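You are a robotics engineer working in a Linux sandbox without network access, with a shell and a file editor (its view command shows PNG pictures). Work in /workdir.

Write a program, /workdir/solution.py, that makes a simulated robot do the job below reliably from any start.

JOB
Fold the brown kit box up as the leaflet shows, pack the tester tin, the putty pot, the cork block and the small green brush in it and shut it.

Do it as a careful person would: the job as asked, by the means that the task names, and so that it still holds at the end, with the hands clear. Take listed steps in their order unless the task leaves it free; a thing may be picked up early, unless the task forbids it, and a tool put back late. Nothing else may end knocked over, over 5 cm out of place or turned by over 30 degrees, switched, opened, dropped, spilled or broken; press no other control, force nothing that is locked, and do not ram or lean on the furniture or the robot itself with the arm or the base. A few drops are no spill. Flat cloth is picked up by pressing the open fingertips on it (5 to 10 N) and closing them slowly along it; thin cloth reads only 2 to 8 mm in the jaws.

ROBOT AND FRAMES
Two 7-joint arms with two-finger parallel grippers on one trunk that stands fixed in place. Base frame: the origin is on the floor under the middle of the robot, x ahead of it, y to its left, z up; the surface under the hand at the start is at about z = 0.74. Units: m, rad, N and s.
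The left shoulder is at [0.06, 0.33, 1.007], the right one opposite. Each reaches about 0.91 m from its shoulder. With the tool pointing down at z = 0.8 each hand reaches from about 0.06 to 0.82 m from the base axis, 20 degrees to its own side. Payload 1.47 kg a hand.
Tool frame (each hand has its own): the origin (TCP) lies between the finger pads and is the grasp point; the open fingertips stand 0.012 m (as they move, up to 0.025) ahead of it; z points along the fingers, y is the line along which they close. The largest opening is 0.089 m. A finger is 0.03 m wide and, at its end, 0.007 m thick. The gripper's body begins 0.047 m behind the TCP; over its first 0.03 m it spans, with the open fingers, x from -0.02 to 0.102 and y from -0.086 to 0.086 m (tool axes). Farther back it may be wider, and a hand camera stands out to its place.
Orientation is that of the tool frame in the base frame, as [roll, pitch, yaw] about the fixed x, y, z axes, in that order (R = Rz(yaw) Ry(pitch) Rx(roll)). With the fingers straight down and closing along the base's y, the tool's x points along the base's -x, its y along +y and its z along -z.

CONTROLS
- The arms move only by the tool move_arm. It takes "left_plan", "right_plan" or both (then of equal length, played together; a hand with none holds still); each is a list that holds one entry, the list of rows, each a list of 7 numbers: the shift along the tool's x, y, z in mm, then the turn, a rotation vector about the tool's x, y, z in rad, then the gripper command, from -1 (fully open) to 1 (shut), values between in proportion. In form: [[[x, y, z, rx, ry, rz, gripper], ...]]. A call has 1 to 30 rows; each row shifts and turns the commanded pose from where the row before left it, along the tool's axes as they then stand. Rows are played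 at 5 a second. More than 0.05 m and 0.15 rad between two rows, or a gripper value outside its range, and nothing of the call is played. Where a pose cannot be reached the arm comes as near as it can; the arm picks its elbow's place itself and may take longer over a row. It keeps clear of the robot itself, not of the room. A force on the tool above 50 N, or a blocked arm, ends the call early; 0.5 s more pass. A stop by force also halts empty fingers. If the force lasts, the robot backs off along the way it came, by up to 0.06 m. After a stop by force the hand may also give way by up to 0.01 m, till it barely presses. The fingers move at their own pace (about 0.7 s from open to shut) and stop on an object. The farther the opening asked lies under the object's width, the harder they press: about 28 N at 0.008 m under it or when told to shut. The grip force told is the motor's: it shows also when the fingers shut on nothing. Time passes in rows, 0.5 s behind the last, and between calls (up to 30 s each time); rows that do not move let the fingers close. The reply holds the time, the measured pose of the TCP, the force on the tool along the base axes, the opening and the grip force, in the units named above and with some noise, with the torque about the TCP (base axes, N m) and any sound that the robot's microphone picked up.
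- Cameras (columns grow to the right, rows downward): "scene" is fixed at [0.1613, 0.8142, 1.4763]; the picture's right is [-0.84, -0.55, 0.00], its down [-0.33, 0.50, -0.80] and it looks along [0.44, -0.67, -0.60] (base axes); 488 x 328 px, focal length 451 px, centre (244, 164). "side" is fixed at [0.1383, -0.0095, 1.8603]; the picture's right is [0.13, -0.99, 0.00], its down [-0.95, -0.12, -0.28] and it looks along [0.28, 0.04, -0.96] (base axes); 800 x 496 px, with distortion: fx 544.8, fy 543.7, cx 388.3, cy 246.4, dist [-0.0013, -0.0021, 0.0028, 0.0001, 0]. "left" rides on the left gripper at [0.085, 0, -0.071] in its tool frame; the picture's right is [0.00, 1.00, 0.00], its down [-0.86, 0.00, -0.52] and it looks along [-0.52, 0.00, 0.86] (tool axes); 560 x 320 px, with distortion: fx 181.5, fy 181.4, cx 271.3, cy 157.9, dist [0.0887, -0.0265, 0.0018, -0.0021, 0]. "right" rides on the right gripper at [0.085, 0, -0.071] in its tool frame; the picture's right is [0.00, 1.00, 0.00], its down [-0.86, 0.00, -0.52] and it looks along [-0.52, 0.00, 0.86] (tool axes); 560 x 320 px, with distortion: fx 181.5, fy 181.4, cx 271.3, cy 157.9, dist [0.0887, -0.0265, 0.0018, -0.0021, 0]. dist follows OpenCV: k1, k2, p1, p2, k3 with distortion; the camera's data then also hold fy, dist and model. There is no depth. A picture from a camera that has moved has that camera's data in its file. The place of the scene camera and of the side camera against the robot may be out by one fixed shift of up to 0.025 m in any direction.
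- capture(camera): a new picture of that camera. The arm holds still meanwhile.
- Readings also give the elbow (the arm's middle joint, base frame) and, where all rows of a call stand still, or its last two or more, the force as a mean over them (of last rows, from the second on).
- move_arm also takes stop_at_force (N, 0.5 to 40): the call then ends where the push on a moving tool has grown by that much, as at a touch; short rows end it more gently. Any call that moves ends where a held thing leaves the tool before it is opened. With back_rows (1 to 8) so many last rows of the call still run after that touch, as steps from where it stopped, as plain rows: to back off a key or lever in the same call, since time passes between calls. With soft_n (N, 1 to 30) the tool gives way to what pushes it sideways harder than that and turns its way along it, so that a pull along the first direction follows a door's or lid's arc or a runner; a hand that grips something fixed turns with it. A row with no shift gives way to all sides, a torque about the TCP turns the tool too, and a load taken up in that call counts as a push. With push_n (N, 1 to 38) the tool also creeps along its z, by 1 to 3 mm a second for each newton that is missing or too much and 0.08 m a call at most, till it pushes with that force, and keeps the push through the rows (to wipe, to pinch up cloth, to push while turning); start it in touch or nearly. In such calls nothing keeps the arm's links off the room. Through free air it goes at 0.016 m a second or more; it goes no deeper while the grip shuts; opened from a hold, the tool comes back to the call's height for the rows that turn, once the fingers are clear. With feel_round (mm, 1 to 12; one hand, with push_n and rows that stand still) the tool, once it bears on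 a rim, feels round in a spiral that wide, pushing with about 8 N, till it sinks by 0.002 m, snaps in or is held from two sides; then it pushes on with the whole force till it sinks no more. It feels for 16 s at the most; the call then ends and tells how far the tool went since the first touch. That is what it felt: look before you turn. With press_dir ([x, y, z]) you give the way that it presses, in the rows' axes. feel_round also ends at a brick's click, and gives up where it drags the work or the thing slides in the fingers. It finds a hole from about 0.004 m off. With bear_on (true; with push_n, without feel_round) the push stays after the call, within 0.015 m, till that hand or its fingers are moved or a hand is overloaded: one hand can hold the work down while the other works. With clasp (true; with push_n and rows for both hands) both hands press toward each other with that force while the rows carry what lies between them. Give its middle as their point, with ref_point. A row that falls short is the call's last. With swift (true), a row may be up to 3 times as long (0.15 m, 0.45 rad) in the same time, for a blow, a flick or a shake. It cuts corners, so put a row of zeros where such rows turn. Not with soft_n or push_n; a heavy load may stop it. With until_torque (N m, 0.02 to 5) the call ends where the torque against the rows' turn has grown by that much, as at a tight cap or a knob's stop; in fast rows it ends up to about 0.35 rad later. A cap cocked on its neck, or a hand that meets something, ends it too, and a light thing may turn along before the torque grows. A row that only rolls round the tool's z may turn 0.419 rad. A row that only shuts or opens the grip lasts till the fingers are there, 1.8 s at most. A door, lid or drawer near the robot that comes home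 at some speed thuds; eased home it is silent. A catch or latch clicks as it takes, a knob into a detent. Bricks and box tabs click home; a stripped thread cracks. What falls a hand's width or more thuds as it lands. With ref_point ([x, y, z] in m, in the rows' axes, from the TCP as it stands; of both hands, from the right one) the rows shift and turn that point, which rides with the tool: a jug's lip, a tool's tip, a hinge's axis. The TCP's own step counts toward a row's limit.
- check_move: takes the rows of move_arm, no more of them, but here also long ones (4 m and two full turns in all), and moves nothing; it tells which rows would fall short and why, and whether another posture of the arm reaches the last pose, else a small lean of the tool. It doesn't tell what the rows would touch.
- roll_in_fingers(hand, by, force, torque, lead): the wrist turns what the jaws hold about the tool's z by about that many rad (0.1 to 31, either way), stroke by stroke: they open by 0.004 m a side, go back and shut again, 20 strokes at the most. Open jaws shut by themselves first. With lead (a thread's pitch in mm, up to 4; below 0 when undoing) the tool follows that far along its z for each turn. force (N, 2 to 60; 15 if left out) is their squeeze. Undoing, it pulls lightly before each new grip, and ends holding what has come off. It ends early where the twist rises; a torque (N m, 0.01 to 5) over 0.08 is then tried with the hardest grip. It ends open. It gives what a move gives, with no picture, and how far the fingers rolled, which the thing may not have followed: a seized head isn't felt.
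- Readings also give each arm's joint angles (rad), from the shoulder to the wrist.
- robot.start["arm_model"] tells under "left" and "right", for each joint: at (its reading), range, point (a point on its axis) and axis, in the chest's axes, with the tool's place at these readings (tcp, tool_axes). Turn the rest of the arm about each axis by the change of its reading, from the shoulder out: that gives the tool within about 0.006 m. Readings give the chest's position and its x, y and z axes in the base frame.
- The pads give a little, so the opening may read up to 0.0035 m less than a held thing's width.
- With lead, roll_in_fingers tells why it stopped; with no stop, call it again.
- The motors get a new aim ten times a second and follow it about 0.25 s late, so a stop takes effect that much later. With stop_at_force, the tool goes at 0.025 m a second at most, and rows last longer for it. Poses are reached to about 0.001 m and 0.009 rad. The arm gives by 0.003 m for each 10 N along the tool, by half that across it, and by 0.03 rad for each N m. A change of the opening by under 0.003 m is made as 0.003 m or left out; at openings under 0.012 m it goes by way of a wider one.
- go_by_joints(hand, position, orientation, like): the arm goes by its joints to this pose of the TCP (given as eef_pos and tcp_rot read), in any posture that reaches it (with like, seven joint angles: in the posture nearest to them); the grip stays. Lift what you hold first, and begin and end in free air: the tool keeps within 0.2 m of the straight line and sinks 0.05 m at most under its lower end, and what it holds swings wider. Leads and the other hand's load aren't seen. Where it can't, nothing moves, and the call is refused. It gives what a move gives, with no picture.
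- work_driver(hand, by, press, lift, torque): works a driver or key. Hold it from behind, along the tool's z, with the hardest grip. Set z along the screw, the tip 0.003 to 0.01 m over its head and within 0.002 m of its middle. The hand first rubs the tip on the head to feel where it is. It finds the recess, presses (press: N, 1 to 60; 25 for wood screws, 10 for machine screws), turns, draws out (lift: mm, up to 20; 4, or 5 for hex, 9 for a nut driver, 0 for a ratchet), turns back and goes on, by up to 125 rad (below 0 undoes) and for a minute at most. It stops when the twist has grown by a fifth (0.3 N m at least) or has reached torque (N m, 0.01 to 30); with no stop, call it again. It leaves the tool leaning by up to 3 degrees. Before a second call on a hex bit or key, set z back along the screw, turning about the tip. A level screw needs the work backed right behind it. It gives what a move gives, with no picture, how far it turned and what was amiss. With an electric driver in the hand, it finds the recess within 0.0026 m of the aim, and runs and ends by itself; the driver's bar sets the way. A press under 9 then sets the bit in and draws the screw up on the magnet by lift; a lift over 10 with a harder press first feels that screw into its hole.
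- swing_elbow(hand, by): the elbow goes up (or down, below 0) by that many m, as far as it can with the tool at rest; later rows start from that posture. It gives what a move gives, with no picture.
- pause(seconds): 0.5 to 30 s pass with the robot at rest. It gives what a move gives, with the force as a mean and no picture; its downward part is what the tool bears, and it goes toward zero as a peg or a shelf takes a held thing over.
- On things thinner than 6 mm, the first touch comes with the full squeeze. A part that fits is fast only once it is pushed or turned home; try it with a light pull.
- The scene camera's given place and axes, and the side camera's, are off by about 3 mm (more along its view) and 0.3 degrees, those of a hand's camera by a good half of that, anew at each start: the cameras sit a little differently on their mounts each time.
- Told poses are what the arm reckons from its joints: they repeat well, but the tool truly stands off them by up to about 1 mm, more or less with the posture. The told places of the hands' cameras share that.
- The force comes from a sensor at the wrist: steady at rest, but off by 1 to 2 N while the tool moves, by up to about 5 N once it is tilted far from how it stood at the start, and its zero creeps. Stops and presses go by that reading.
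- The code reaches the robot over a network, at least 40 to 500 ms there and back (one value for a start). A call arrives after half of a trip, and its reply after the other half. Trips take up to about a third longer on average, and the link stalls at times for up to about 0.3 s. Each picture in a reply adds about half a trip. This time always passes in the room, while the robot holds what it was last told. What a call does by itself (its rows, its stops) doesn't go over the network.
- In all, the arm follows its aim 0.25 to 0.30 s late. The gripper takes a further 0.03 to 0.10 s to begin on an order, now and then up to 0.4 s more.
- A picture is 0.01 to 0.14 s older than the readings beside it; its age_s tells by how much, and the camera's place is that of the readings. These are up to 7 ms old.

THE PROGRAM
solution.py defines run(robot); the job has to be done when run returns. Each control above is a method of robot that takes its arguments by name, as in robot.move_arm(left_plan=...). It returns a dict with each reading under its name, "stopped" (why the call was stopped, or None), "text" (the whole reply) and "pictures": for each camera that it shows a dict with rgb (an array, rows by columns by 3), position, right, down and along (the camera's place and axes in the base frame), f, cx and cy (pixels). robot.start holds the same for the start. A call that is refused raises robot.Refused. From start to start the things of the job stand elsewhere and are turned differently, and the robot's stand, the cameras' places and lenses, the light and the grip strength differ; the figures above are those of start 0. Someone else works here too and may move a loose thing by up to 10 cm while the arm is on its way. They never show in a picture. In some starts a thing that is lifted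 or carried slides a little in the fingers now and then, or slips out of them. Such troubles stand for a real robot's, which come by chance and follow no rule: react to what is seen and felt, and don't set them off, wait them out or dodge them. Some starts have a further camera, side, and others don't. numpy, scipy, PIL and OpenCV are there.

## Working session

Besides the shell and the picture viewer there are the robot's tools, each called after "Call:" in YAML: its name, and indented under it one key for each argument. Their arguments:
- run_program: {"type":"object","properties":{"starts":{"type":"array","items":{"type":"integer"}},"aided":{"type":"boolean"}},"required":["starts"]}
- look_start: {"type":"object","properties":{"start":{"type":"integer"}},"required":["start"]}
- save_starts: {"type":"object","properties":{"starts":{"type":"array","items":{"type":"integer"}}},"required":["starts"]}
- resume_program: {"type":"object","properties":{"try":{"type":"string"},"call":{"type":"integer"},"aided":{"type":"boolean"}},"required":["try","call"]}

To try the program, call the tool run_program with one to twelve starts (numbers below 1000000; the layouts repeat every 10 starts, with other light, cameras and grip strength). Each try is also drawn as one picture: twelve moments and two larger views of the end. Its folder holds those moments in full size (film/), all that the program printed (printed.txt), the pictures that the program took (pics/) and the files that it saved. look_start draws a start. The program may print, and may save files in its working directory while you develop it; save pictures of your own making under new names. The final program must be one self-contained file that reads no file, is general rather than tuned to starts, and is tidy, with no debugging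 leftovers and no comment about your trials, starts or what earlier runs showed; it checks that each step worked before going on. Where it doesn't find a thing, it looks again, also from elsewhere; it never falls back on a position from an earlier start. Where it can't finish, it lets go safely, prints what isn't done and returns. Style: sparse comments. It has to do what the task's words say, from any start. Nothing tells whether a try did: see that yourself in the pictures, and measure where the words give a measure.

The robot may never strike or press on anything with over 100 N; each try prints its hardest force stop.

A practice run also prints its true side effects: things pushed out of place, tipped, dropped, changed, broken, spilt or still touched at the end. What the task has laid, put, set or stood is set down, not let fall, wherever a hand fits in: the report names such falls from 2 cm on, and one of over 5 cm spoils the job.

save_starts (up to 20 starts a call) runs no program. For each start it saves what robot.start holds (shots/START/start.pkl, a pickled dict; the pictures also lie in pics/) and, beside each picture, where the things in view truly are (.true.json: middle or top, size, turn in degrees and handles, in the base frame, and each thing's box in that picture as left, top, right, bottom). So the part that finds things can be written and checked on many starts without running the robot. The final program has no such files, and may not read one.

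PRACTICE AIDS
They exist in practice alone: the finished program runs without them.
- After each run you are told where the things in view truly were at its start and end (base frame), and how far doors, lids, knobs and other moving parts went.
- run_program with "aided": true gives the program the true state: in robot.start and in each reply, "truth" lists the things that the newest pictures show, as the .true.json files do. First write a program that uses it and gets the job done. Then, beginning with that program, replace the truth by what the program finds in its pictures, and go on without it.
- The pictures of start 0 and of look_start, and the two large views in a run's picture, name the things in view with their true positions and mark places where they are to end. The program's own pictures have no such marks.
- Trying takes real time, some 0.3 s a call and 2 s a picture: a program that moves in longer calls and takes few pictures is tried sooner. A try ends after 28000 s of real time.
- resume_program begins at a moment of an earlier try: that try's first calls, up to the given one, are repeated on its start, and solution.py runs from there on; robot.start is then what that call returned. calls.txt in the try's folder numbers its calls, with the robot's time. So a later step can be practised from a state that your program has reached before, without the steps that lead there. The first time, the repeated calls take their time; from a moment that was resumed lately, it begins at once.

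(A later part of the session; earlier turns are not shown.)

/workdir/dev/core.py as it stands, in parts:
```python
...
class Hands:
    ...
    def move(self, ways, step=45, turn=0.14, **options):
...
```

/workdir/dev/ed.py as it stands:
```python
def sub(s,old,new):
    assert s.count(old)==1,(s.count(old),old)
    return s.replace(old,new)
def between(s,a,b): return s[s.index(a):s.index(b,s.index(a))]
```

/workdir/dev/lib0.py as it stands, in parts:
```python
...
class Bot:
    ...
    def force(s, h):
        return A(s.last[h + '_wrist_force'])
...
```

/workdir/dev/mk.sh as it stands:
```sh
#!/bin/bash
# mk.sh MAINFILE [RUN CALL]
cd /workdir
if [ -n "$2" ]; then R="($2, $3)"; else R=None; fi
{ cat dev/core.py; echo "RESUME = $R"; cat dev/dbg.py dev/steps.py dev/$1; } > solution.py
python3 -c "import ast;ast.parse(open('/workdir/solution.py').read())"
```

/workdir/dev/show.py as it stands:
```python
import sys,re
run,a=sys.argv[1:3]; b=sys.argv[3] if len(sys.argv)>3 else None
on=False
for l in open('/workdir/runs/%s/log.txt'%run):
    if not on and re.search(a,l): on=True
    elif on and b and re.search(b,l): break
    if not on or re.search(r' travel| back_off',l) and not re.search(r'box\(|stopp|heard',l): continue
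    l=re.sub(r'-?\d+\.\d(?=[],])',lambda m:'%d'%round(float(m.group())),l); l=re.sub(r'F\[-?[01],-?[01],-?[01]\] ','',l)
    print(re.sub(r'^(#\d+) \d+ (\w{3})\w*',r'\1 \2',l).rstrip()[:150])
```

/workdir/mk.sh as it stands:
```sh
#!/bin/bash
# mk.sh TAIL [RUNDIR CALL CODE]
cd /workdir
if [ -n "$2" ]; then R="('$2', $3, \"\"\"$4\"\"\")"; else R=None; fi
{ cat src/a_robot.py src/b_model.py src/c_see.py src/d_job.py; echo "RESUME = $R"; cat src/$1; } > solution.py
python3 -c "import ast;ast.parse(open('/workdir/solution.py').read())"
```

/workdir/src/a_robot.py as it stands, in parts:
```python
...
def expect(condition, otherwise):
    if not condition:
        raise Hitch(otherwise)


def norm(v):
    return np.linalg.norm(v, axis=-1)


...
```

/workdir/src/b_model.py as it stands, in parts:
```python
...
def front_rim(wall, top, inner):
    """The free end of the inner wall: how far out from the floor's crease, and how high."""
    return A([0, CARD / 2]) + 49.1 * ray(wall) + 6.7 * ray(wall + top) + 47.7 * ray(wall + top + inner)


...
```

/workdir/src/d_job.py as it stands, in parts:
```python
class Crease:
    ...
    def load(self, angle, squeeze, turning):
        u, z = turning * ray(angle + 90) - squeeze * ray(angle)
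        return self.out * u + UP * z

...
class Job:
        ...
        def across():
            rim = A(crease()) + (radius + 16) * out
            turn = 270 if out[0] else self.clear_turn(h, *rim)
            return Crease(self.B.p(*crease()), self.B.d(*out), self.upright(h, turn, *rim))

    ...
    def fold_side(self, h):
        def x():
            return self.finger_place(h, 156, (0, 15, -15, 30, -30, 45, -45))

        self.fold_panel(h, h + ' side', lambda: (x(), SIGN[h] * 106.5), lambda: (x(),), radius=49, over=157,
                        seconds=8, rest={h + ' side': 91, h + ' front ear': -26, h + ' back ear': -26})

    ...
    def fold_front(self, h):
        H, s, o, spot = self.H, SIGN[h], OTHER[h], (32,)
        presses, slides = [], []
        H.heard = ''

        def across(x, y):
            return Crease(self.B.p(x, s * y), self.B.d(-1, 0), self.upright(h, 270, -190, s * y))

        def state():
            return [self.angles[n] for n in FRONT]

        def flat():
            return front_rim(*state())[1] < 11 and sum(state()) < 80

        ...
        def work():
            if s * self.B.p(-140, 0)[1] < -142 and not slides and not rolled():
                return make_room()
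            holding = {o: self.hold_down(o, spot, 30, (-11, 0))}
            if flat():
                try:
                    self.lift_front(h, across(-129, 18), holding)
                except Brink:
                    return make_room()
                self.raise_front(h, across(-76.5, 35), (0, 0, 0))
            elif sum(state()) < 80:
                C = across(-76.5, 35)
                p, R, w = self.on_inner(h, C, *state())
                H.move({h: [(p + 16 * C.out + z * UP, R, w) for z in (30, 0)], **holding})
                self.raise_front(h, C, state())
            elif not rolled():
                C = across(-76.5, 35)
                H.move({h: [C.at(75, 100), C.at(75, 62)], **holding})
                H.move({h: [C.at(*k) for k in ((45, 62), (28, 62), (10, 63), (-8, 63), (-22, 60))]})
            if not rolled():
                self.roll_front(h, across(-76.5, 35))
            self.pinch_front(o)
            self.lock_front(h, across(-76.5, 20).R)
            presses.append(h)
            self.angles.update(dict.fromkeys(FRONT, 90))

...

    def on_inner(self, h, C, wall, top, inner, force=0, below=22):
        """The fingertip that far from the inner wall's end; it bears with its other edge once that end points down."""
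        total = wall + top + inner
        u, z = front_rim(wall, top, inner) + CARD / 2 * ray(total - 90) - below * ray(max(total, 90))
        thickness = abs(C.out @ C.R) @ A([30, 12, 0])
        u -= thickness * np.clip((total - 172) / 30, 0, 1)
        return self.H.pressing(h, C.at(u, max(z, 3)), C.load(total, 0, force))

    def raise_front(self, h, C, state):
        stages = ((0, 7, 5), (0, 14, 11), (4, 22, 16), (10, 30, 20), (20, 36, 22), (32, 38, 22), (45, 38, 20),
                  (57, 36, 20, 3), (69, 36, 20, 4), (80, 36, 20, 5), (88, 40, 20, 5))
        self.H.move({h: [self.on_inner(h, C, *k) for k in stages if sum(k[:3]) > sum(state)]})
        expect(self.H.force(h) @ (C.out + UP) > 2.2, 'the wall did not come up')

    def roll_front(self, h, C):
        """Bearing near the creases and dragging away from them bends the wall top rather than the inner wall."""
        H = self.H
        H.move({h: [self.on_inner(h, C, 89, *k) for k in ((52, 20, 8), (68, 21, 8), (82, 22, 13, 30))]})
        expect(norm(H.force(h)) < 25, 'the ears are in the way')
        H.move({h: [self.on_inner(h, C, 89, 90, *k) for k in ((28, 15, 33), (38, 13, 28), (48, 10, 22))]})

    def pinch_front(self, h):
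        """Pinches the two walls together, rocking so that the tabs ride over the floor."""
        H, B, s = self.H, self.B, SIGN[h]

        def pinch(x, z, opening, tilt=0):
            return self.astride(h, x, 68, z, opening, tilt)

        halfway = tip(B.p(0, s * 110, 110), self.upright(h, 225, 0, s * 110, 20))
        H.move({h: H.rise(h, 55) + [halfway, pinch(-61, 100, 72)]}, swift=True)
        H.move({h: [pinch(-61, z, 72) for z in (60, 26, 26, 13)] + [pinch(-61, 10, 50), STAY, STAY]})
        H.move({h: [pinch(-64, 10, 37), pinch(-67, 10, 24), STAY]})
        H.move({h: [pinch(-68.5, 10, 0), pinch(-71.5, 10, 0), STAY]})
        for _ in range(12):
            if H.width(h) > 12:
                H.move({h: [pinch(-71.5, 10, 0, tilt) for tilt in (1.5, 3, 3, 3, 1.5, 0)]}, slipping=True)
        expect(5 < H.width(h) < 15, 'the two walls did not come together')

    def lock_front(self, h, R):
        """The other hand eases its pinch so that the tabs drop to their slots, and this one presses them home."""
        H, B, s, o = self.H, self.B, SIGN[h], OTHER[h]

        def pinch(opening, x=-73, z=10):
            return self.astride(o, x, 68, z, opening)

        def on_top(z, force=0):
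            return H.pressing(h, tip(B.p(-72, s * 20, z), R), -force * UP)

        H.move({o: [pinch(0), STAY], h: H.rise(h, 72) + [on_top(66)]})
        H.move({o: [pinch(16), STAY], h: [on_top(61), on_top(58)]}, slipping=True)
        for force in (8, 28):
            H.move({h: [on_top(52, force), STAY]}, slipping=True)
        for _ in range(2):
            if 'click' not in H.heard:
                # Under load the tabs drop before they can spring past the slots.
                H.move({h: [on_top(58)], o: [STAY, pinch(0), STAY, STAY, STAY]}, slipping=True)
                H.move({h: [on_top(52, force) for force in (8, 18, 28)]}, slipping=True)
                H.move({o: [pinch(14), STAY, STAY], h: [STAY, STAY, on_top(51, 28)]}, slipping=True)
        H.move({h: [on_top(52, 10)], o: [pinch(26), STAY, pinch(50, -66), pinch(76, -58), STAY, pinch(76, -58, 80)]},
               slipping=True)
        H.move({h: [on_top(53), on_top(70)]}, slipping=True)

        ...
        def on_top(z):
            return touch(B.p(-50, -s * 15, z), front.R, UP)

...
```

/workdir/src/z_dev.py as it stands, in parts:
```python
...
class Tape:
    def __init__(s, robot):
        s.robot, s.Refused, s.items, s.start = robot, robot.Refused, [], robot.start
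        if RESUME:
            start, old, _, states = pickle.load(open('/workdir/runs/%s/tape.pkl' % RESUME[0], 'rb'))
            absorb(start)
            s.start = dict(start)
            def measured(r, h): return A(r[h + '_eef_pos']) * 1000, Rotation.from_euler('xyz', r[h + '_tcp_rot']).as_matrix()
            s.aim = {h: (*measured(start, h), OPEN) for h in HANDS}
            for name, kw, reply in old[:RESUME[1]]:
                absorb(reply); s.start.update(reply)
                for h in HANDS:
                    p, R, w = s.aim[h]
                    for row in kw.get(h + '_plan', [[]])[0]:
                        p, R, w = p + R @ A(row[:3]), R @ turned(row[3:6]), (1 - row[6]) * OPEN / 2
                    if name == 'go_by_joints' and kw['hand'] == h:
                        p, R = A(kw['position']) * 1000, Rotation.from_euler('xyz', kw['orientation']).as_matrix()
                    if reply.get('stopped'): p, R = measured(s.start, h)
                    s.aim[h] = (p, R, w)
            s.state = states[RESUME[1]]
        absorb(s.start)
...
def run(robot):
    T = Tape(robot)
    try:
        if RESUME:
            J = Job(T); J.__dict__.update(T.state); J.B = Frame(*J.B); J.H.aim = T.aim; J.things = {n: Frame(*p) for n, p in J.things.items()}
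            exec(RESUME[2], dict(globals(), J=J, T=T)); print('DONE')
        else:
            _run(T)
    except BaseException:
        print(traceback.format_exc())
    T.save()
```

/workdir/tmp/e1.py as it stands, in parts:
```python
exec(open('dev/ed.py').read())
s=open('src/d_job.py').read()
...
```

Call:
resume_program:
  try: "067_start88"
  call: 75

```text
start 88: the program ran to its end; ended at 190 s after 1 calls; force stops 0; side effects: kit box is still touched; kit box inner is still touched; picture: runs/068_start88/film.png
truly, at the start (base frame, m): brown kit box middle [0.519, -0.129, 0.741], turned -89.0 degrees; tester tin middle [0.36, 0.149, 0.751], turned -139.0 degrees; brown kit box inside top [0.521, -0.129, 0.743], turned -89.0 degrees; putty pot middle [0.341, -0.325, 0.751], turned -12.0 degrees; cork block middle [0.511, 0.165, 0.75], turned -37.0 degrees; small green brush middle [0.476, -0.387, 0.748], turned 41.0 degrees; brown kit box left side middle [0.517, 0.002, 0.741], turned to 0.0 degrees (shut 90.0, open 0.0); brown kit box left back ear middle [0.618, 0.003, 0.741], turned to 0.0 degrees (shut 90.0, open 0.0); brown kit box left front ear middle [0.415, 0.0, 0.741], turned to -0.0 degrees (shut 90.0, open 0.0); brown kit box right front ear middle [0.419, -0.262, 0.741], turned to -0.0 degrees (shut 90.0, open 0.0); brown kit box right side middle [0.522, -0.261, 0.741], turned to 0.0 degrees (shut 90.0, open 0.0); brown kit box left lid wing middle [0.718, -0.005, 0.741], turned to 0.0 degrees (shut 90.0, open 0.0); brown kit box wall top middle [0.39, -0.132, 0.741], turned to -0.0 degrees (shut 90.0, open 0.0); brown kit box front wall middle [0.418, -0.131, 0.741], turned to -0.0 degrees (shut 90.0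, open 0.0); brown kit box inner wall middle [0.363, -0.132, 0.741], turned to -0.0 degrees (shut 90.0, open 0.0); brown kit box back wall middle [0.621, -0.128, 0.741], turned to -0.0 degrees (shut 90.0, open 0.0)
truly, at the end (base frame, m): brown kit box middle [0.52, -0.13, 0.741], turned -89.0 degrees; tester tin middle [0.36, 0.149, 0.751], turned -139.0 degrees; brown kit box inside top [0.521, -0.13, 0.743], turned -89.0 degrees; putty pot middle [0.341, -0.325, 0.751], turned -12.0 degrees; cork block middle [0.511, 0.165, 0.75], turned -37.0 degrees; small green brush middle [0.476, -0.387, 0.748], turned 41.0 degrees; brown kit box inner wall middle [0.459, -0.13, 0.779], turned to 113.1 degrees (shut 90.0, open 0.0); brown kit box wall top middle [0.441, -0.13, 0.794], turned to 27.8 degrees (shut 90.0, open 0.0); brown kit box front wall middle [0.441, -0.13, 0.766], turned to 86.0 degrees (shut 90.0, open 0.0); brown kit box left front ear middle [0.446, -0.054, 0.765], turned to 90.6 degrees (shut 90.0, open 0.0); brown kit box right back ear middle [0.592, -0.207, 0.765], turned to 94.4 degrees (shut 90.0, open 0.0); brown kit box back wall middle [0.621, -0.129, 0.742], turned to 0.0 degrees (shut 90.0, open 0.0); brown kit box right side middle [0.521, -0.235, 0.766], turned to 92.0 degrees (shut 90.0, open 0.0); brown kit box left side middle [0.519, -0.024, 0.766], turned to 91.5 degrees (shut 90.0, open 0.0); brown kit box left back ear middle [0.589, -0.05, 0.765], turned to 96.4 degrees (shut 90.0, open 0.0); brown kit box right front ear middle [0.448, -0.207, 0.765], turned to 92.0 degrees (shut 90.0, open 0.0)
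truly, parts that move: brown kit box left side turns from 90 (shut) to 0 (open) degrees: 0 at the start, 0 to 152.8 on the way, 91.5 at the end; brown kit box left back ear turns from 90 (shut) to 0 (open) degrees: 0 at the start, -52.2 to 172 on the way, 96.4 at the end; brown kit box left front ear turns from 90 (shut) to 0 (open) degrees: -0 at the start, -52.2 to 169.1 on the way, 90.6 at the end; brown kit box right front ear turns from 90 (shut) to 0 (open) degrees: -0 at the start, -57.1 to 166.2 on the way, 92 at the end; brown kit box right side turns from 90 (shut) to 0 (open) degrees: 0 at the start, 0 to 154.2 on the way, 92 at the end; brown kit box left lid wing turns from 90 (shut) to 0 (open) degrees: 0 at the start, 0 to 0 on the way, 0 at the end; brown kit box wall top turns from 90 (shut) to 0 (open) degrees: -0 at the start, -0 to 31 on the way, 27.8 at the end; brown kit box front wall turns from 90 (shut) to 0 (open) degrees: -0 at the start, -0 to 90.4 on the way, 86 at the end
```

```bash
cd /workdir && grep -A9 "== rolling" runs/067_start88/log.txt | cut -c1-150; python3 - <<'E'
exec(open('dev/ed.py').read())
s=open('src/d_job.py').read()
old=between(s,"    def roll_front(self","    def pinch_front")
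new='''    def roll_front(self, h, C):
        """The finger keeps dragging toward the inner wall's end, so that the bend goes into the wall top's crease."""
        H = self.H
        H.move({h: [self.on_inner(h, C, 89, *k) for k in ((52, 20, 7, 15), (68, 21, 7, 13.5), (82, 22, 8, 16))]})
        expect(norm(H.force(h)) < 20, 'the ears are in the way')
        H.move({h: [self.on_inner(h, C, 89, 90, *k) for k in ((28, 9, 16), (38, 8, 13), (48, 7, 10))]})

'''
s=sub(s,old,new)
s=sub(s,"(57, 36, 20, 3), (69, 36, 20, 4), (80, 36, 20, 5), (88, 40, 20, 5))","(57, 36, 20, 3), (69, 36, 20, 4), (80, 36, 20, 4), (88, 40, 20, 4, 19))")
s=sub(s,"over=157,","over=155,")
s=sub(s,"h: [STAY, STAY, on_top(51, 28)]}","h: [STAY, STAY, on_top(51, 32)]}")
open('src/d_job.py','w').write(s)
s=open('src/z_dev.py').read()
s=sub(s,"""        if RESUME:
            start, old""","""        if RESUME and not RESUME[1]:
            s.start = dict(pickle.load(open('/workdir/runs/067_start87/tape.pkl', 'rb'))[0], **robot.start)
            s.state, s.aim = dict(B=(500, 0, 0)), None
        elif RESUME:
            start, old""")
s=sub(s,"J.H.aim = T.aim;","J.H.aim = T.aim or J.H.aim;")
open('src/z_dev.py','w').write(s)
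E
```

```text
== rolling the front wall into its slots
#65 167 travel L[-136.5,318.8,235.7] F[-0.1,-0.2,0.0] R[-141.2,-60.8,234.7] F[0.2,0.1,0.0] 
#66 170 travel L[-194.5,19.2,115.4] F[-0.2,-0.3,0.1] R[32.5,-64.8,116.7] F[0.7,0.1,-0.4] 
  look [ 517.9 -129.5    1.7] sup 0.30  fw 4 wt 0 iw 0
#69 175 meet_rim L[-193.6,18.4,0.0] F[-0.4,0.5,11.3] R[32.7,-18.2,2.5] F[4.8,-2.4,37.0] 
#70 177 meet_rim L[-183.6,19.0,0.2] F[-6.0,1.1,4.3] 
  settle out -2.5 up 0.2
#71 180 lift_front L[-157.8,19.0,45.1] F[-7.9,-2.3,7.1] 
#72 183 lift_front L[-194.5,17.8,4.7] F[0.1,-0.0,0.1] 
#73 186 raise_front L[-57.2,35.2,71.6] F[-0.8,-1.9,4.1] 
```

```bash
cd /workdir && python3 - <<'E'
exec(open('dev/ed.py').read())
s=open('src/d_job.py').read()
s=sub(s,"((52, 20, 7, 15), (68, 21, 7, 13.5), (82, 22, 8, 16))","((52, 20, 6, 14), (68, 21, 7, 13), (82, 22, 8, 15))")
s=sub(s,"((28, 9, 16), (38, 8, 13), (48, 7, 10))","((28, 8, 15), (38, 8, 12.5), (48, 7, 10))")
s=sub(s,"(57, 36, 20, 3), (69, 36, 20, 4), (80, 36, 20, 4), (88, 40, 20, 4, 19))","(57, 36, 20, 3), (69, 36, 20, 3), (80, 36, 20, 3), (88, 40, 20, 4, 17))")
s=sub(s,"inner, force=0, below=22):","inner, force=0, below=18):")
s=sub(s,"presses, slides = [], []","presses, slides, lifted = [], [], []")
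s=sub(s,"return front_rim(*state())[1] < 11 and sum(state()) < 80","return sum(state()) < 80 and (not lifted or front_rim(*state())[1] < 11)")
s=sub(s,"""            if flat():
                try:
""","""            if flat():
                lifted.append(h)
                try:
""")
s=sub(s,"""            elif sum(state()) < 80:
                C = across(-76.5, 35)
""","""            elif sum(state()) < 80:
                lifted.clear()
                C = across(-76.5, 35)
""")
open('src/d_job.py','w').write(s)
E
sed -n 325,382p src/d_job.py
./mk.sh z_dev.py 067_start88 0 "J.B=Frame(517.9+2.5,-129.5+0.07,1.7); J.H.wait(0.5); note('x',HANDS); C=Crease(J.B.p(-76.5,35),J.B.d(-1,0),J.upright('left',270,-190,35)); J.raise_front('left',C,(0,0,0)); J.roll_front('left',C); J.H.wait(2); note('x',HANDS)"
```

```text
    def fold_front(self, h):
        H, s, o, spot = self.H, SIGN[h], OTHER[h], (32,)
        presses, slides, lifted = [], [], []
        H.heard = ''

        def across(x, y):
            return Crease(self.B.p(x, s * y), self.B.d(-1, 0), self.upright(h, 270, -190, s * y))

        def state():
            return [self.angles[n] for n in FRONT]

        def flat():
            return sum(state()) < 80 and (not lifted or front_rim(*state())[1] < 11)

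        def rolled():
            return sum(state()) > 215

        def goals():
            return {h: across(-129 if sum(state()) < 80 else -76.5, 18).at(61, self.HOVER),
                    o: self.holder(o, *spot, height=self.HOVER)}

        def make_room():
            slides.append(o)
            self.back_off()
            self.slide(self.place_inland, o, self.astride_side)

        def work():
            if s * self.B.p(-140, 0)[1] < -142 and not slides and not rolled():
                return make_room()
            holding = {o: self.hold_down(o, spot, 30, (-11, 0))}
            if flat():
                lifted.append(h)
                try:
                    self.lift_front(h, across(-129, 18), holding)
                except Brink:
                    return make_room()
                self.raise_front(h, across(-76.5, 35), (0, 0, 0))
            elif sum(state()) < 80:
                lifted.clear()
                C = across(-76.5, 35)
                p, R, w = self.on_inner(h, C, *state())
                H.move({h: [(p + 16 * C.out + z * UP, R, w) for z in (30, 0)], **holding})
                self.raise_front(h, C, state())
            elif not rolled():
                C = across(-76.5, 35)
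                H.move({h: [C.at(75, 100), C.at(75, 62)], **holding})
                H.move({h: [C.at(*k) for k in ((45, 62), (28, 62), (10, 63), (-8, 63), (-22, 60))]})
            if not rolled():
                self.roll_front(h, across(-76.5, 35))
            self.pinch_front(o)
            self.lock_front(h, across(-76.5, 20).R)
            presses.append(h)
            self.angles.update(dict.fromkeys(FRONT, 90))

        self.step('rolling the front wall into its slots', lambda: self.hover(goals, FRONT),
                  lambda: rolled() and ('click' in H.heard or len(presses) > 1), work, tries=6)
        self.angles.update(dict.fromkeys(FRONT, 90))
```

Call:
resume_program:
  try: "067_start88"
  call: 72
  aided: true

```text
start 88: the program ran to its end; ended at 192 s after 5 calls; force stops 0; side effects: kit box is still touched; kit box inner is still touched; picture: runs/069_start88/film.png
truly, at the start (base frame, m): brown kit box middle [0.519, -0.129, 0.741], turned -89.0 degrees; tester tin middle [0.36, 0.149, 0.751], turned -139.0 degrees; brown kit box inside top [0.521, -0.129, 0.743], turned -89.0 degrees; putty pot middle [0.341, -0.325, 0.751], turned -12.0 degrees; cork block middle [0.511, 0.165, 0.75], turned -37.0 degrees; small green brush middle [0.476, -0.387, 0.748], turned 41.0 degrees; brown kit box left side middle [0.517, 0.002, 0.741], turned to 0.0 degrees (shut 90.0, open 0.0); brown kit box left back ear middle [0.618, 0.003, 0.741], turned to 0.0 degrees (shut 90.0, open 0.0); brown kit box left front ear middle [0.415, 0.0, 0.741], turned to -0.0 degrees (shut 90.0, open 0.0); brown kit box right front ear middle [0.419, -0.262, 0.741], turned to -0.0 degrees (shut 90.0, open 0.0); brown kit box right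 side middle [0.522, -0.261, 0.741], turned to 0.0 degrees (shut 90.0, open 0.0); brown kit box left lid wing middle [0.718, -0.005, 0.741], turned to 0.0 degrees (shut 90.0, open 0.0); brown kit box wall top middle [0.39, -0.132, 0.741], turned to -0.0 degrees (shut 90.0, open 0.0); brown kit box front wall middle [0.418, -0.131, 0.741], turned to -0.0 degrees (shut 90.0, open 0.0); brown kit box inner wall middle [0.363, -0.132, 0.741], turned to -0.0 degrees (shut 90.0, open 0.0); brown kit box back wall middle [0.621, -0.128, 0.741], turned to -0.0 degrees (shut 90.0, open 0.0)
truly, at the end (base frame, m): brown kit box middle [0.52, -0.13, 0.741], turned -89.0 degrees; tester tin middle [0.36, 0.149, 0.751], turned -139.0 degrees; brown kit box inside top [0.521, -0.13, 0.743], turned -89.0 degrees; putty pot middle [0.341, -0.325, 0.751], turned -12.0 degrees; cork block middle [0.511, 0.165, 0.75], turned -37.0 degrees; small green brush middle [0.476, -0.387, 0.748], turned 41.0 degrees; brown kit box inner wall middle [0.465, -0.13, 0.773], turned to 46.7 degrees (shut 90.0, open 0.0); brown kit box wall top middle [0.445, -0.13, 0.79], turned to 92.0 degrees (shut 90.0, open 0.0); brown kit box front wall middle [0.442, -0.13, 0.766], turned to 87.8 degrees (shut 90.0, open 0.0); brown kit box left front ear middle [0.446, -0.054, 0.765], turned to 90.7 degrees (shut 90.0, open 0.0); brown kit box right back ear middle [0.592, -0.207, 0.765], turned to 94.4 degrees (shut 90.0, open 0.0); brown kit box back wall middle [0.621, -0.129, 0.742], turned to 0.0 degrees (shut 90.0, open 0.0); brown kit box left side middle [0.519, -0.024, 0.766], turned to 91.4 degrees (shut 90.0, open 0.0); brown kit box right side middle [0.521, -0.235, 0.766], turned to 91.5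 degrees (shut 90.0, open 0.0); brown kit box left back ear middle [0.589, -0.05, 0.765], turned to 96.4 degrees (shut 90.0, open 0.0); brown kit box right front ear middle [0.447, -0.207, 0.765], turned to 89.5 degrees (shut 90.0, open 0.0)
truly, parts that move: brown kit box left side turns from 90 (shut) to 0 (open) degrees: 0 at the start, 0 to 152.8 on the way, 91.4 at the end; brown kit box left back ear turns from 90 (shut) to 0 (open) degrees: 0 at the start, -52.2 to 172 on the way, 96.4 at the end; brown kit box left front ear turns from 90 (shut) to 0 (open) degrees: -0 at the start, -52.2 to 169.1 on the way, 90.7 at the end; brown kit box right front ear turns from 90 (shut) to 0 (open) degrees: -0 at the start, -57.1 to 166.2 on the way, 89.5 at the end; brown kit box right side turns from 90 (shut) to 0 (open) degrees: 0 at the start, 0 to 154.2 on the way, 91.5 at the end; brown kit box left lid wing turns from 90 (shut) to 0 (open) degrees: 0 at the start, 0 to 0 on the way, 0 at the end; brown kit box wall top turns from 90 (shut) to 0 (open) degrees: -0 at the start, -0 to 92 on the way, 92 at the end; brown kit box front wall turns from 90 (shut) to 0 (open) degrees: -0 at the start, -0 to 90.7 on the way, 87.8 at the end
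```

```bash
cd /workdir && cat runs/069_start88/log.txt | cut -c1-240
```

```text
#1 184 x L[-194.6,17.9,4.9] F[-0.1,-0.1,0.1] R[30.4,-18.3,2.6] F[4.6,-2.2,37.3] iw=20 lbe=96 lfe=96 ls=92 rbe=94 rfe=92 rs=92 wt=6 box(-1,-1,-1) 
#2 187 raise_front L[-55.0,35.0,74.1] F[-2.8,-1.6,3.2] fw=91 iw=39 wt=17 box(-0,-1,-1) 
#3 188 roll_front L[-38.3,36.1,43.3] F[-0.6,-1.0,5.3] iw=46 wt=65 box(-0,-1,-1) 
#4 189 roll_front L[-39.1,35.9,24.5] F[2.1,0.8,6.1] fw=88 lfe=91 rfe=91 wt=92 box(-0,-1,-1) 
#5 192 x L[-39.3,35.9,24.4] F[1.9,0.8,6.1] R[30.6,-18.1,2.6] F[4.9,-2.1,36.9] box(-0,-1,-1) 
DONE
```

```bash
cd /workdir && python3 - <<'E'
exec(open('dev/ed.py').read())
s=open('src/d_job.py').read()
s=sub(s,"""            slides.append(o)
""","""            slides.append(o)
            lifted.clear()
""")
open('src/d_job.py','w').write(s)
E
for n in 80 82 84; do echo "-- $n"; grep -E "^==|  look|  thing|^survey" runs/067_start$n/log.txt | sed -E 's/\[[^]]*\]//; s/== (folding|packing) the /\n/; s/== /\n/; s/  look +sup/ |/; s/  thing [a-z ]+ -?[0-9]+ clarity/ c/' | tr -d '\n' | sed -E 's/(left|right) (side|ears|wing)|rolling|sliding|raising|shutting|tester|putty|cork|small|flap \|/\n&/g' | cut -c1-170; echo; done
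```

```text
-- 80
looking over the tablesurvey | 0.27  c 0.92  c 0.89  c 0.75  c 0.88 
right side | 0.32  rs 0 | 0.36  rs 90
left side | 0.30  ls 2 | 0.31  ls 88
left ears | 0.32  lbe -32 lfe -32 | 0.36  lbe 96 lfe 96
right ears | 0.34  rbe -28 rfe -26 | 0.38  rbe 90 rfe 96
rolling the front wall into its slots | 0.33  fw 0 wt 0 iw 0 | 0.35  fw 90 wt 96 iw 90
sliding the box | 0.39  | 0.37 
flap | 0.40  flap 0 | 0.36  flap 54
right wing | 0.33  rw 0 | 0.35  rw 92
left wing | 0.34  lw 4 | 0.34  lw 90
sliding the box | 0.39  | 0.39 
raising the back wall | 0.33  bw 0 | 0.36  bw 38
tester tin | 0.45  c 1.08  | 0.42  c 1.03 
putty pot | 0.45  c 1.11  | 0.41  c 1.10 
cork block | 0.44  c 1.07  | 0.44  c 0.87 
small green brush | 0.45  c 1.07  | 0.44  c 0.49 survey | 0.37  c 1.07  c 0.93  c 0.99  c 0.76  | 0.43  c 1.09  | 0.38  c 0.97 
shutting the lid | 0.40  bw 40 lid 0 flap 51 | 0.34  bw 88 lid 93 flap 74

-- 82
looking over the tablesurvey | 0.23  c 0.95  c 0.89  c 0.65  c 0.83  | 0.24  c 1.10  c 1.04  c 0.68  c 0.98 
left side | 0.25  ls 0 | 0.29  ls 84
right side | 0.29  rs 0 | 0.28  rs 84
right ears | 0.26  rbe -40 rfe -30 | 0.32  rbe 90 rfe 94
left ears | 0.29  lbe -36 lfe -30 | 0.32  lbe 92 lfe 94
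rolling the front wall into its slots | 0.34  fw 0 wt 0 iw 0
sliding the box | 0.31  | 0.29  | 0.31  fw 0 wt 0 iw 0 | 0.30  fw 88 wt 98 iw 90
sliding the box | 0.35  | 0.36 
flap | 0.35  flap 0 | 0.34  flap 54
right wing | 0.32  rw 0 | 0.31  rw 84
left wing | 0.31  lw 0 | 0.29  lw 96
sliding the box | 0.32  | 0.31 
raising the back wall | 0.29  bw 0 | 0.36  bw 38
tester tin | 0.45  c 1.07  | 0.40  c 1.07 
putty pot | 0.42  c 1.12  | 0.42  c 0.87  | 0.40  c 1.06  | 0.40  c 1.06  | 0.38  c 1.09 
cork block | 0.46  c 1.06  | 0.39  c 0.97 
small green brush | 0.41  c 1.09  | 0.38  c 0.99 
shutting the lid | 0.39  bw 40 lid 0 flap 51 | 0.36  bw 88 lid 93 flap 74

-- 84
looking over the tablesurvey | 0.32  c 0.95  c 0.83  c 0.77  c 0.78 
right side | 0.35  rs 0 | 0.37  rs 88
left side | 0.38  ls 0 | 0.38  ls 88
left ears | 0.38  lbe -30 lfe -24 | 0.40  lbe 94 lfe 100
right ears | 0.38  rbe -28 rfe -26 | 0.39  rbe 94 rfe 100
rolling the front wall into its slots | 0.39  fw 0 wt 0 iw 0
sliding the box | 0.39  | 0.37  | 0.37  fw 0 wt 0 iw 0 | 0.39  fw 90 wt 98 iw 90
sliding the box | 0.39  | 0.39 
flap | 0.41  flap 0 | 0.33  flap 54
right wing | 0.35  rw 0 | 0.36  rw 90
left wing | 0.35  lw 0 | 0.39  lw 94
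sliding the box | 0.39  | 0.40 
raising the back wall | 0.37  bw 0 | 0.41  bw 38
tester tin | 0.46  c 1.07  | 0.41  c 1.08 
putty pot | 0.46  c 1.12  | 0.39  c 1.11 
cork block | 0.46  c 1.07  | 0.42  c 0.76 
small green brush | 0.45  c 1.10  | 0.43  c 1.04 
shutting the lid | 0.44  bw 40 lid 0 flap 49 | 0.41  bw 88 lid 93 flap 74
```

View /workdir/runs/067_start88/film.png

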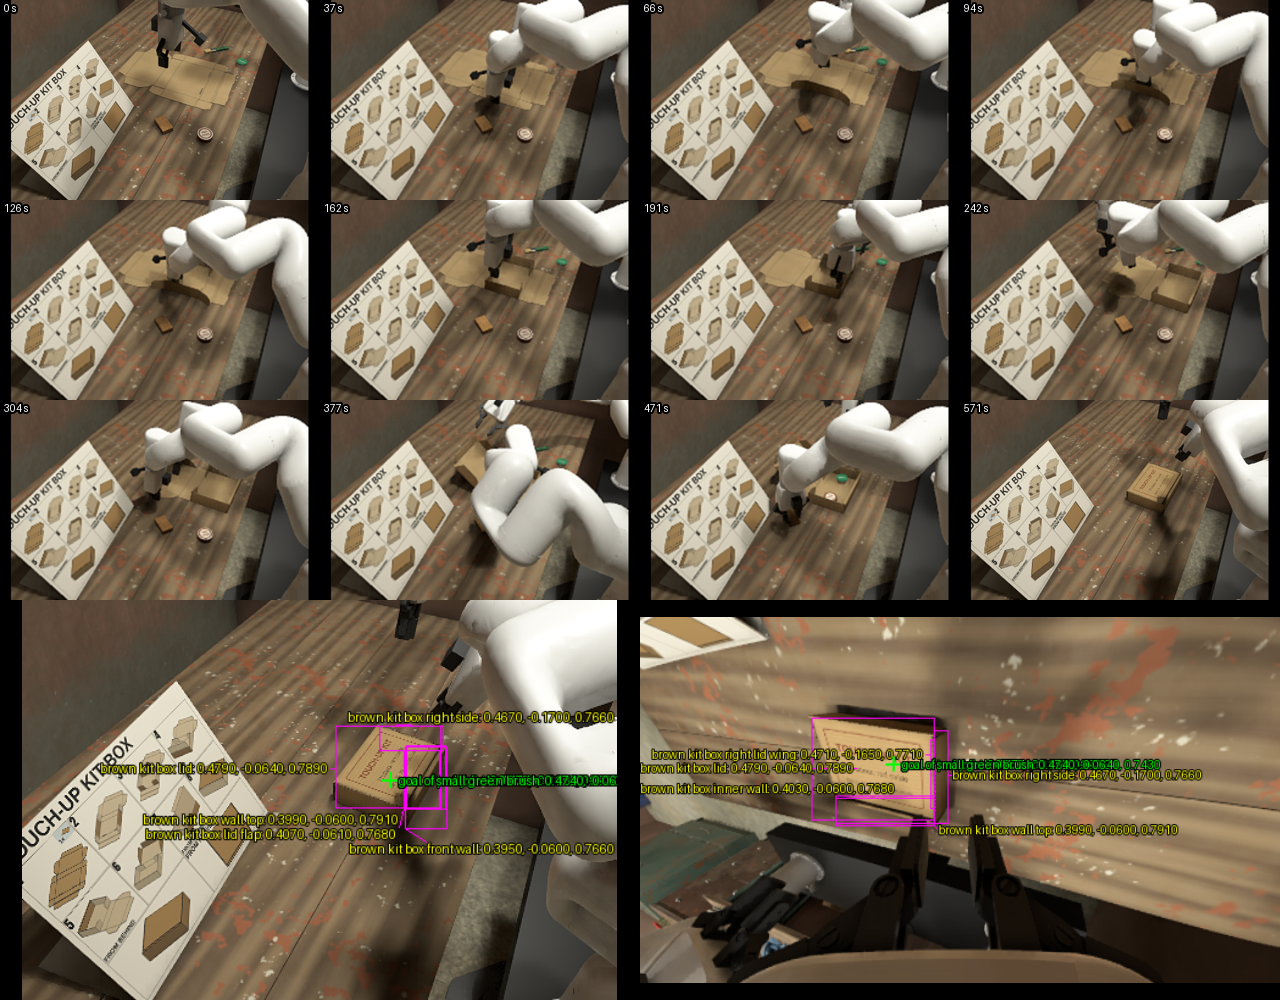

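```bash
cd /workdir && python3 dev/show.py 067_start82 'packing the putty' 'packing the cork'; cp -r src src_069
```

```text
== packing the putty pot
  look [464.7 -38.9  -2] sup 0.42
  thing putty pot [ -85.  -271] -38 clarity 1.12
#193 wor R[-85,-271,14] w75
#194 wor R[-85,-271,8] w49
#195 car R[-84,-271,76] w49
#196 car L[50,231,170] w89 R[-14,-181,75] w42 stopped in row 4 (right hand): the held thing left the tool; the commanded pose is now the
packing the putty pot: stopped in row 4 (right hand): the held thing left the tool; the commanded pose is now the measured one
  look [464.5 -38.9  -2] sup 0.42
  thing putty pot [ -22.2 -239] -12 clarity 0.87
  look [465.9 -41.8  0] sup 0.40
  thing putty pot [ -20.4 -239] -25 clarity 1.06
#207 wor R[-20,-238,14] w75
#208 wor R[-20,-238,8] w48
#209 car L[50,230,170] w89 R[-21,-239,76] w39 stopped in row 3 (right hand): the held thing left the tool; the commanded pose is now the
packing the putty pot: stopped in row 3 (right hand): the held thing left the tool; the commanded pose is now the measured one
  look [466.1 -44.2  0] sup 0.40
  thing putty pot [ -24.  -228] -12 clarity 1.06
#217 wor R[-24,-227,14] w76
#218 wor R[-24,-227,9] w49
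#219 car R[-24,-228,76] w49
#220 car R[-6,-66,76] w49
#221 car R[-6,-66,12] w49
#222 car R[-7,-66,83] w60
  look [467.5 -43.   -1] sup 0.38
  thing putty pot [ -5.4 -67] 40 clarity 1.09
```

```bash
cd /workdir && cat src/a_robot.py src/b_model.py src/c_see.py src/d_job.py > solution.py && wc -l solution.py && python3 -c "import ast;ast.parse(open('solution.py').read())" && grep -n "open(\|np.load\|pickle\|imwrite\|truth" solution.py; cat mk.sh; cat src/z_dev.py
```

```text
1559 solution.py
#!/bin/bash
# mk.sh TAIL [RUNDIR CALL CODE]
cd /workdir
if [ -n "$2" ]; then R="('$2', $3, \"\"\"$4\"\"\")"; else R=None; fi
{ cat src/a_robot.py src/b_model.py src/c_see.py src/d_job.py; echo "RESUME = $R"; cat src/$1; } > solution.py
python3 -c "import ast;ast.parse(open('/workdir/solution.py').read())"

np.set_printoptions(precision=1, suppress=True, linewidth=200)
import sys, pickle, traceback
_LOG = open('log.txt', 'w')
def print(*a):
    _LOG.write(' '.join(str(x) for x in a) + '\n'); _LOG.flush()
TRUE = {'right lid wing': 'right wing', 'left lid wing': 'left wing', 'lid flap': 'flap'}
SEEN, SHOWN, CALLS, JOB, LOOKS, STATES = {}, {}, [0], [], [], []
def short(n): return ''.join(w[0] for w in n.split()) if ' ' in n else n
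def absorb(reply):
    for t in reply.get('truth', []):
        n = t['name'].replace('brown kit box ', '')
        SEEN[TRUE.get(n, n)] = t
def true_frame(n):
    t = SEEN[n]
    return Frame(t['centre'][0] * 1000, t['centre'][1] * 1000, wrap(t['yaw'] + (90 if n == 'brown kit box' else 0)))
def note(tag, hands):
    J = JOB[0]; H, B = J.H, J.B
    out = '#%d %.0f %s' % (CALLS[0], H.read['t'], tag)
    for h in hands:
        p, R = H.pose(h)
        q = H.read[h + '_joint angles']
        out += ' %s%s F%s' % (h[0].upper(), np.round(B.local(p + R[:, 2] * tip_depth(H.width(h))), 1).tolist(), np.round(B.R.T @ H.force(h), 1).tolist())
        if H.width(h) > 1: out += ' w%.0f' % H.width(h)
        if max(abs(q[0]), abs(q[2]), abs(q[4]), abs(q[6])) > 2.95 or abs(q[1]) > 1.9 or q[3] < 0.5: out += ' q%s' % np.round(q, 1).tolist()
    for n, t in sorted(SEEN.items()):
        if 'now' in t and abs(t['now'] - SHOWN.get(n, 0)) > 1.5:
            SHOWN[n] = t['now']
            out += ' %s=%.0f' % (short(n), t['now'])
    if 'brown kit box' in SEEN:
        F = true_frame('brown kit box')
        if F.distance(B) > 2.5: out += ' box(%.0f,%.0f,%.0f)' % (*B.local(F.o)[:2], F.yaw - B.yaw)
    extra = [l[:150] for l in H.reply['text'].split('\n') if not l.startswith(('t:', 'left_', 'right_', 'left joints', 'right joints', 'chest', 'stopped', 'stops so far'))]
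    print(out.replace(', ', ','), *extra, (H.reply['stopped'] or '')[:90])
_take = Hands.take
def take(self, reply):
    f = sys._getframe(1)
    moved = list(f.f_locals.get('part', [])) if f.f_code.co_name == 'move' else []
    while f.f_code.co_name in ('move', 'wait'): f = f.f_back
    try:
        _take(self, reply)
    finally:
        if JOB and (moved or reply['stopped']): note(f.f_code.co_name, [h for h in HANDS if h in moved or reply['stopped']])
Hands.take = take

_find_box, _find_thing, _settle = find_box, find_thing, Crease.settle
def find_box(views, pose, angles, names, poses):
    fit = _find_box(views, pose, angles, names, poses)
    B = Frame(*fit.pose)
    err = ''
    if 'brown kit box' in SEEN:
        F = true_frame('brown kit box'); err = 'err(%.0f,%.0f,%.0f)' % (*F.local(B.o)[:2], B.yaw - F.yaw)
    print('  look', fit.pose, 'sup %.2f' % fit.support(), err, *('%s %.0f' % (short(n), fit.angles[n]) + ('/%.0f' % SEEN[n]['now'] if n in SEEN else '') for n in names))
    return fit
def find_thing(views, name, places, expected=None):
    G, c = _find_thing(views, name, places, expected)
    B, err = JOB[0].B, ''
    if name in SEEN:
        F = true_frame(name); err = 'err(%.0f,%.0f,%.0f) tilt %d' % (*(G.o - F.o)[:2], 0 if is_round(name) else wrap(2 * (G.yaw - F.yaw)) / 2, SEEN[name]['tilt'])
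    print('  thing', name, B.local(G.o)[:2], '%.0f clarity %.2f' % (wrap(G.yaw - B.yaw), c), err)
    return G, c
def settle(self, tcp, radius):
    f = self.foot; _settle(self, tcp, radius)
    print('  settle out %.1f up %.1f' % ((self.foot - f) @ self.out, (self.foot - f)[2]))
Crease.settle = settle

def state(J):
    return dict(B=J.B.pose.copy(), angles=dict(J.angles), things={n: p.pose.copy() for n, p in J.things.items()}, leaflet=J.leaflet, free=J.free, tin_hand=J.tin_hand, stances=J.stances, astray=J.astray)
class Tape:
    def __init__(s, robot):
        s.robot, s.Refused, s.items, s.start = robot, robot.Refused, [], robot.start
        if RESUME and not RESUME[1]:
            s.start = dict(pickle.load(open('/workdir/runs/067_start87/tape.pkl', 'rb'))[0], **robot.start)
            s.state, s.aim = dict(B=(500, 0, 0)), None
        elif RESUME:
            start, old, _, states = pickle.load(open('/workdir/runs/%s/tape.pkl' % RESUME[0], 'rb'))
            absorb(start)
            s.start = dict(start)
            def measured(r, h): return A(r[h + '_eef_pos']) * 1000, Rotation.from_euler('xyz', r[h + '_tcp_rot']).as_matrix()
            s.aim = {h: (*measured(start, h), OPEN) for h in HANDS}
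            for name, kw, reply in old[:RESUME[1]]:
                absorb(reply); s.start.update(reply)
                for h in HANDS:
                    p, R, w = s.aim[h]
                    for row in kw.get(h + '_plan', [[]])[0]:
                        p, R, w = p + R @ A(row[:3]), R @ turned(row[3:6]), (1 - row[6]) * OPEN / 2
                    if name == 'go_by_joints' and kw['hand'] == h:
                        p, R = A(kw['position']) * 1000, Rotation.from_euler('xyz', kw['orientation']).as_matrix()
                    if reply.get('stopped'): p, R = measured(s.start, h)
                    s.aim[h] = (p, R, w)
            s.state = states[RESUME[1]]
        absorb(s.start)
    def __getattr__(s, name):
        def call(**kw):
            STATES.append(state(JOB[0]))
            reply = getattr(s.robot, name)(**kw)
            s.items.append((name, kw, reply))
            CALLS[0] = len(s.items)
            absorb(reply)
            return reply
        return call
    def save(s):
        pickle.dump((dict(s.start), [(a, b, dict(c)) for a, b, c in s.items], LOOKS, STATES), open('tape.pkl', 'wb'))

_Job, _run = Job, run
class Job(_Job):
    def __init__(self, robot):
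        _Job.__init__(self, robot); JOB.append(self)
    def locate(self, panels, thing):
        before = (self.B.pose.copy(), dict(self.angles), {n: p.pose.copy() for n, p in self.things.items()})
        ok = _Job.locate(self, panels, thing)
        LOOKS.append((CALLS[0], list(panels), thing, before, {n: dict(t) for n, t in SEEN.items()}))
        return ok
    def survey(self, *a, **k):
        print('survey'); _Job.survey(self, *a, **k)
    def step(self, what, *a, **k):
        print('==', what); _Job.step(self, what, *a, **k)
def run(robot):
    T = Tape(robot)
    try:
        if RESUME:
            J = Job(T); J.__dict__.update(T.state); J.B = Frame(*J.B); J.H.aim = T.aim or J.H.aim; J.things = {n: Frame(*p) for n, p in J.things.items()}
            exec(RESUME[2], dict(globals(), J=J, T=T)); print('DONE')
        else:
            _run(T)
    except BaseException:
        print(traceback.format_exc())
    T.save()
```

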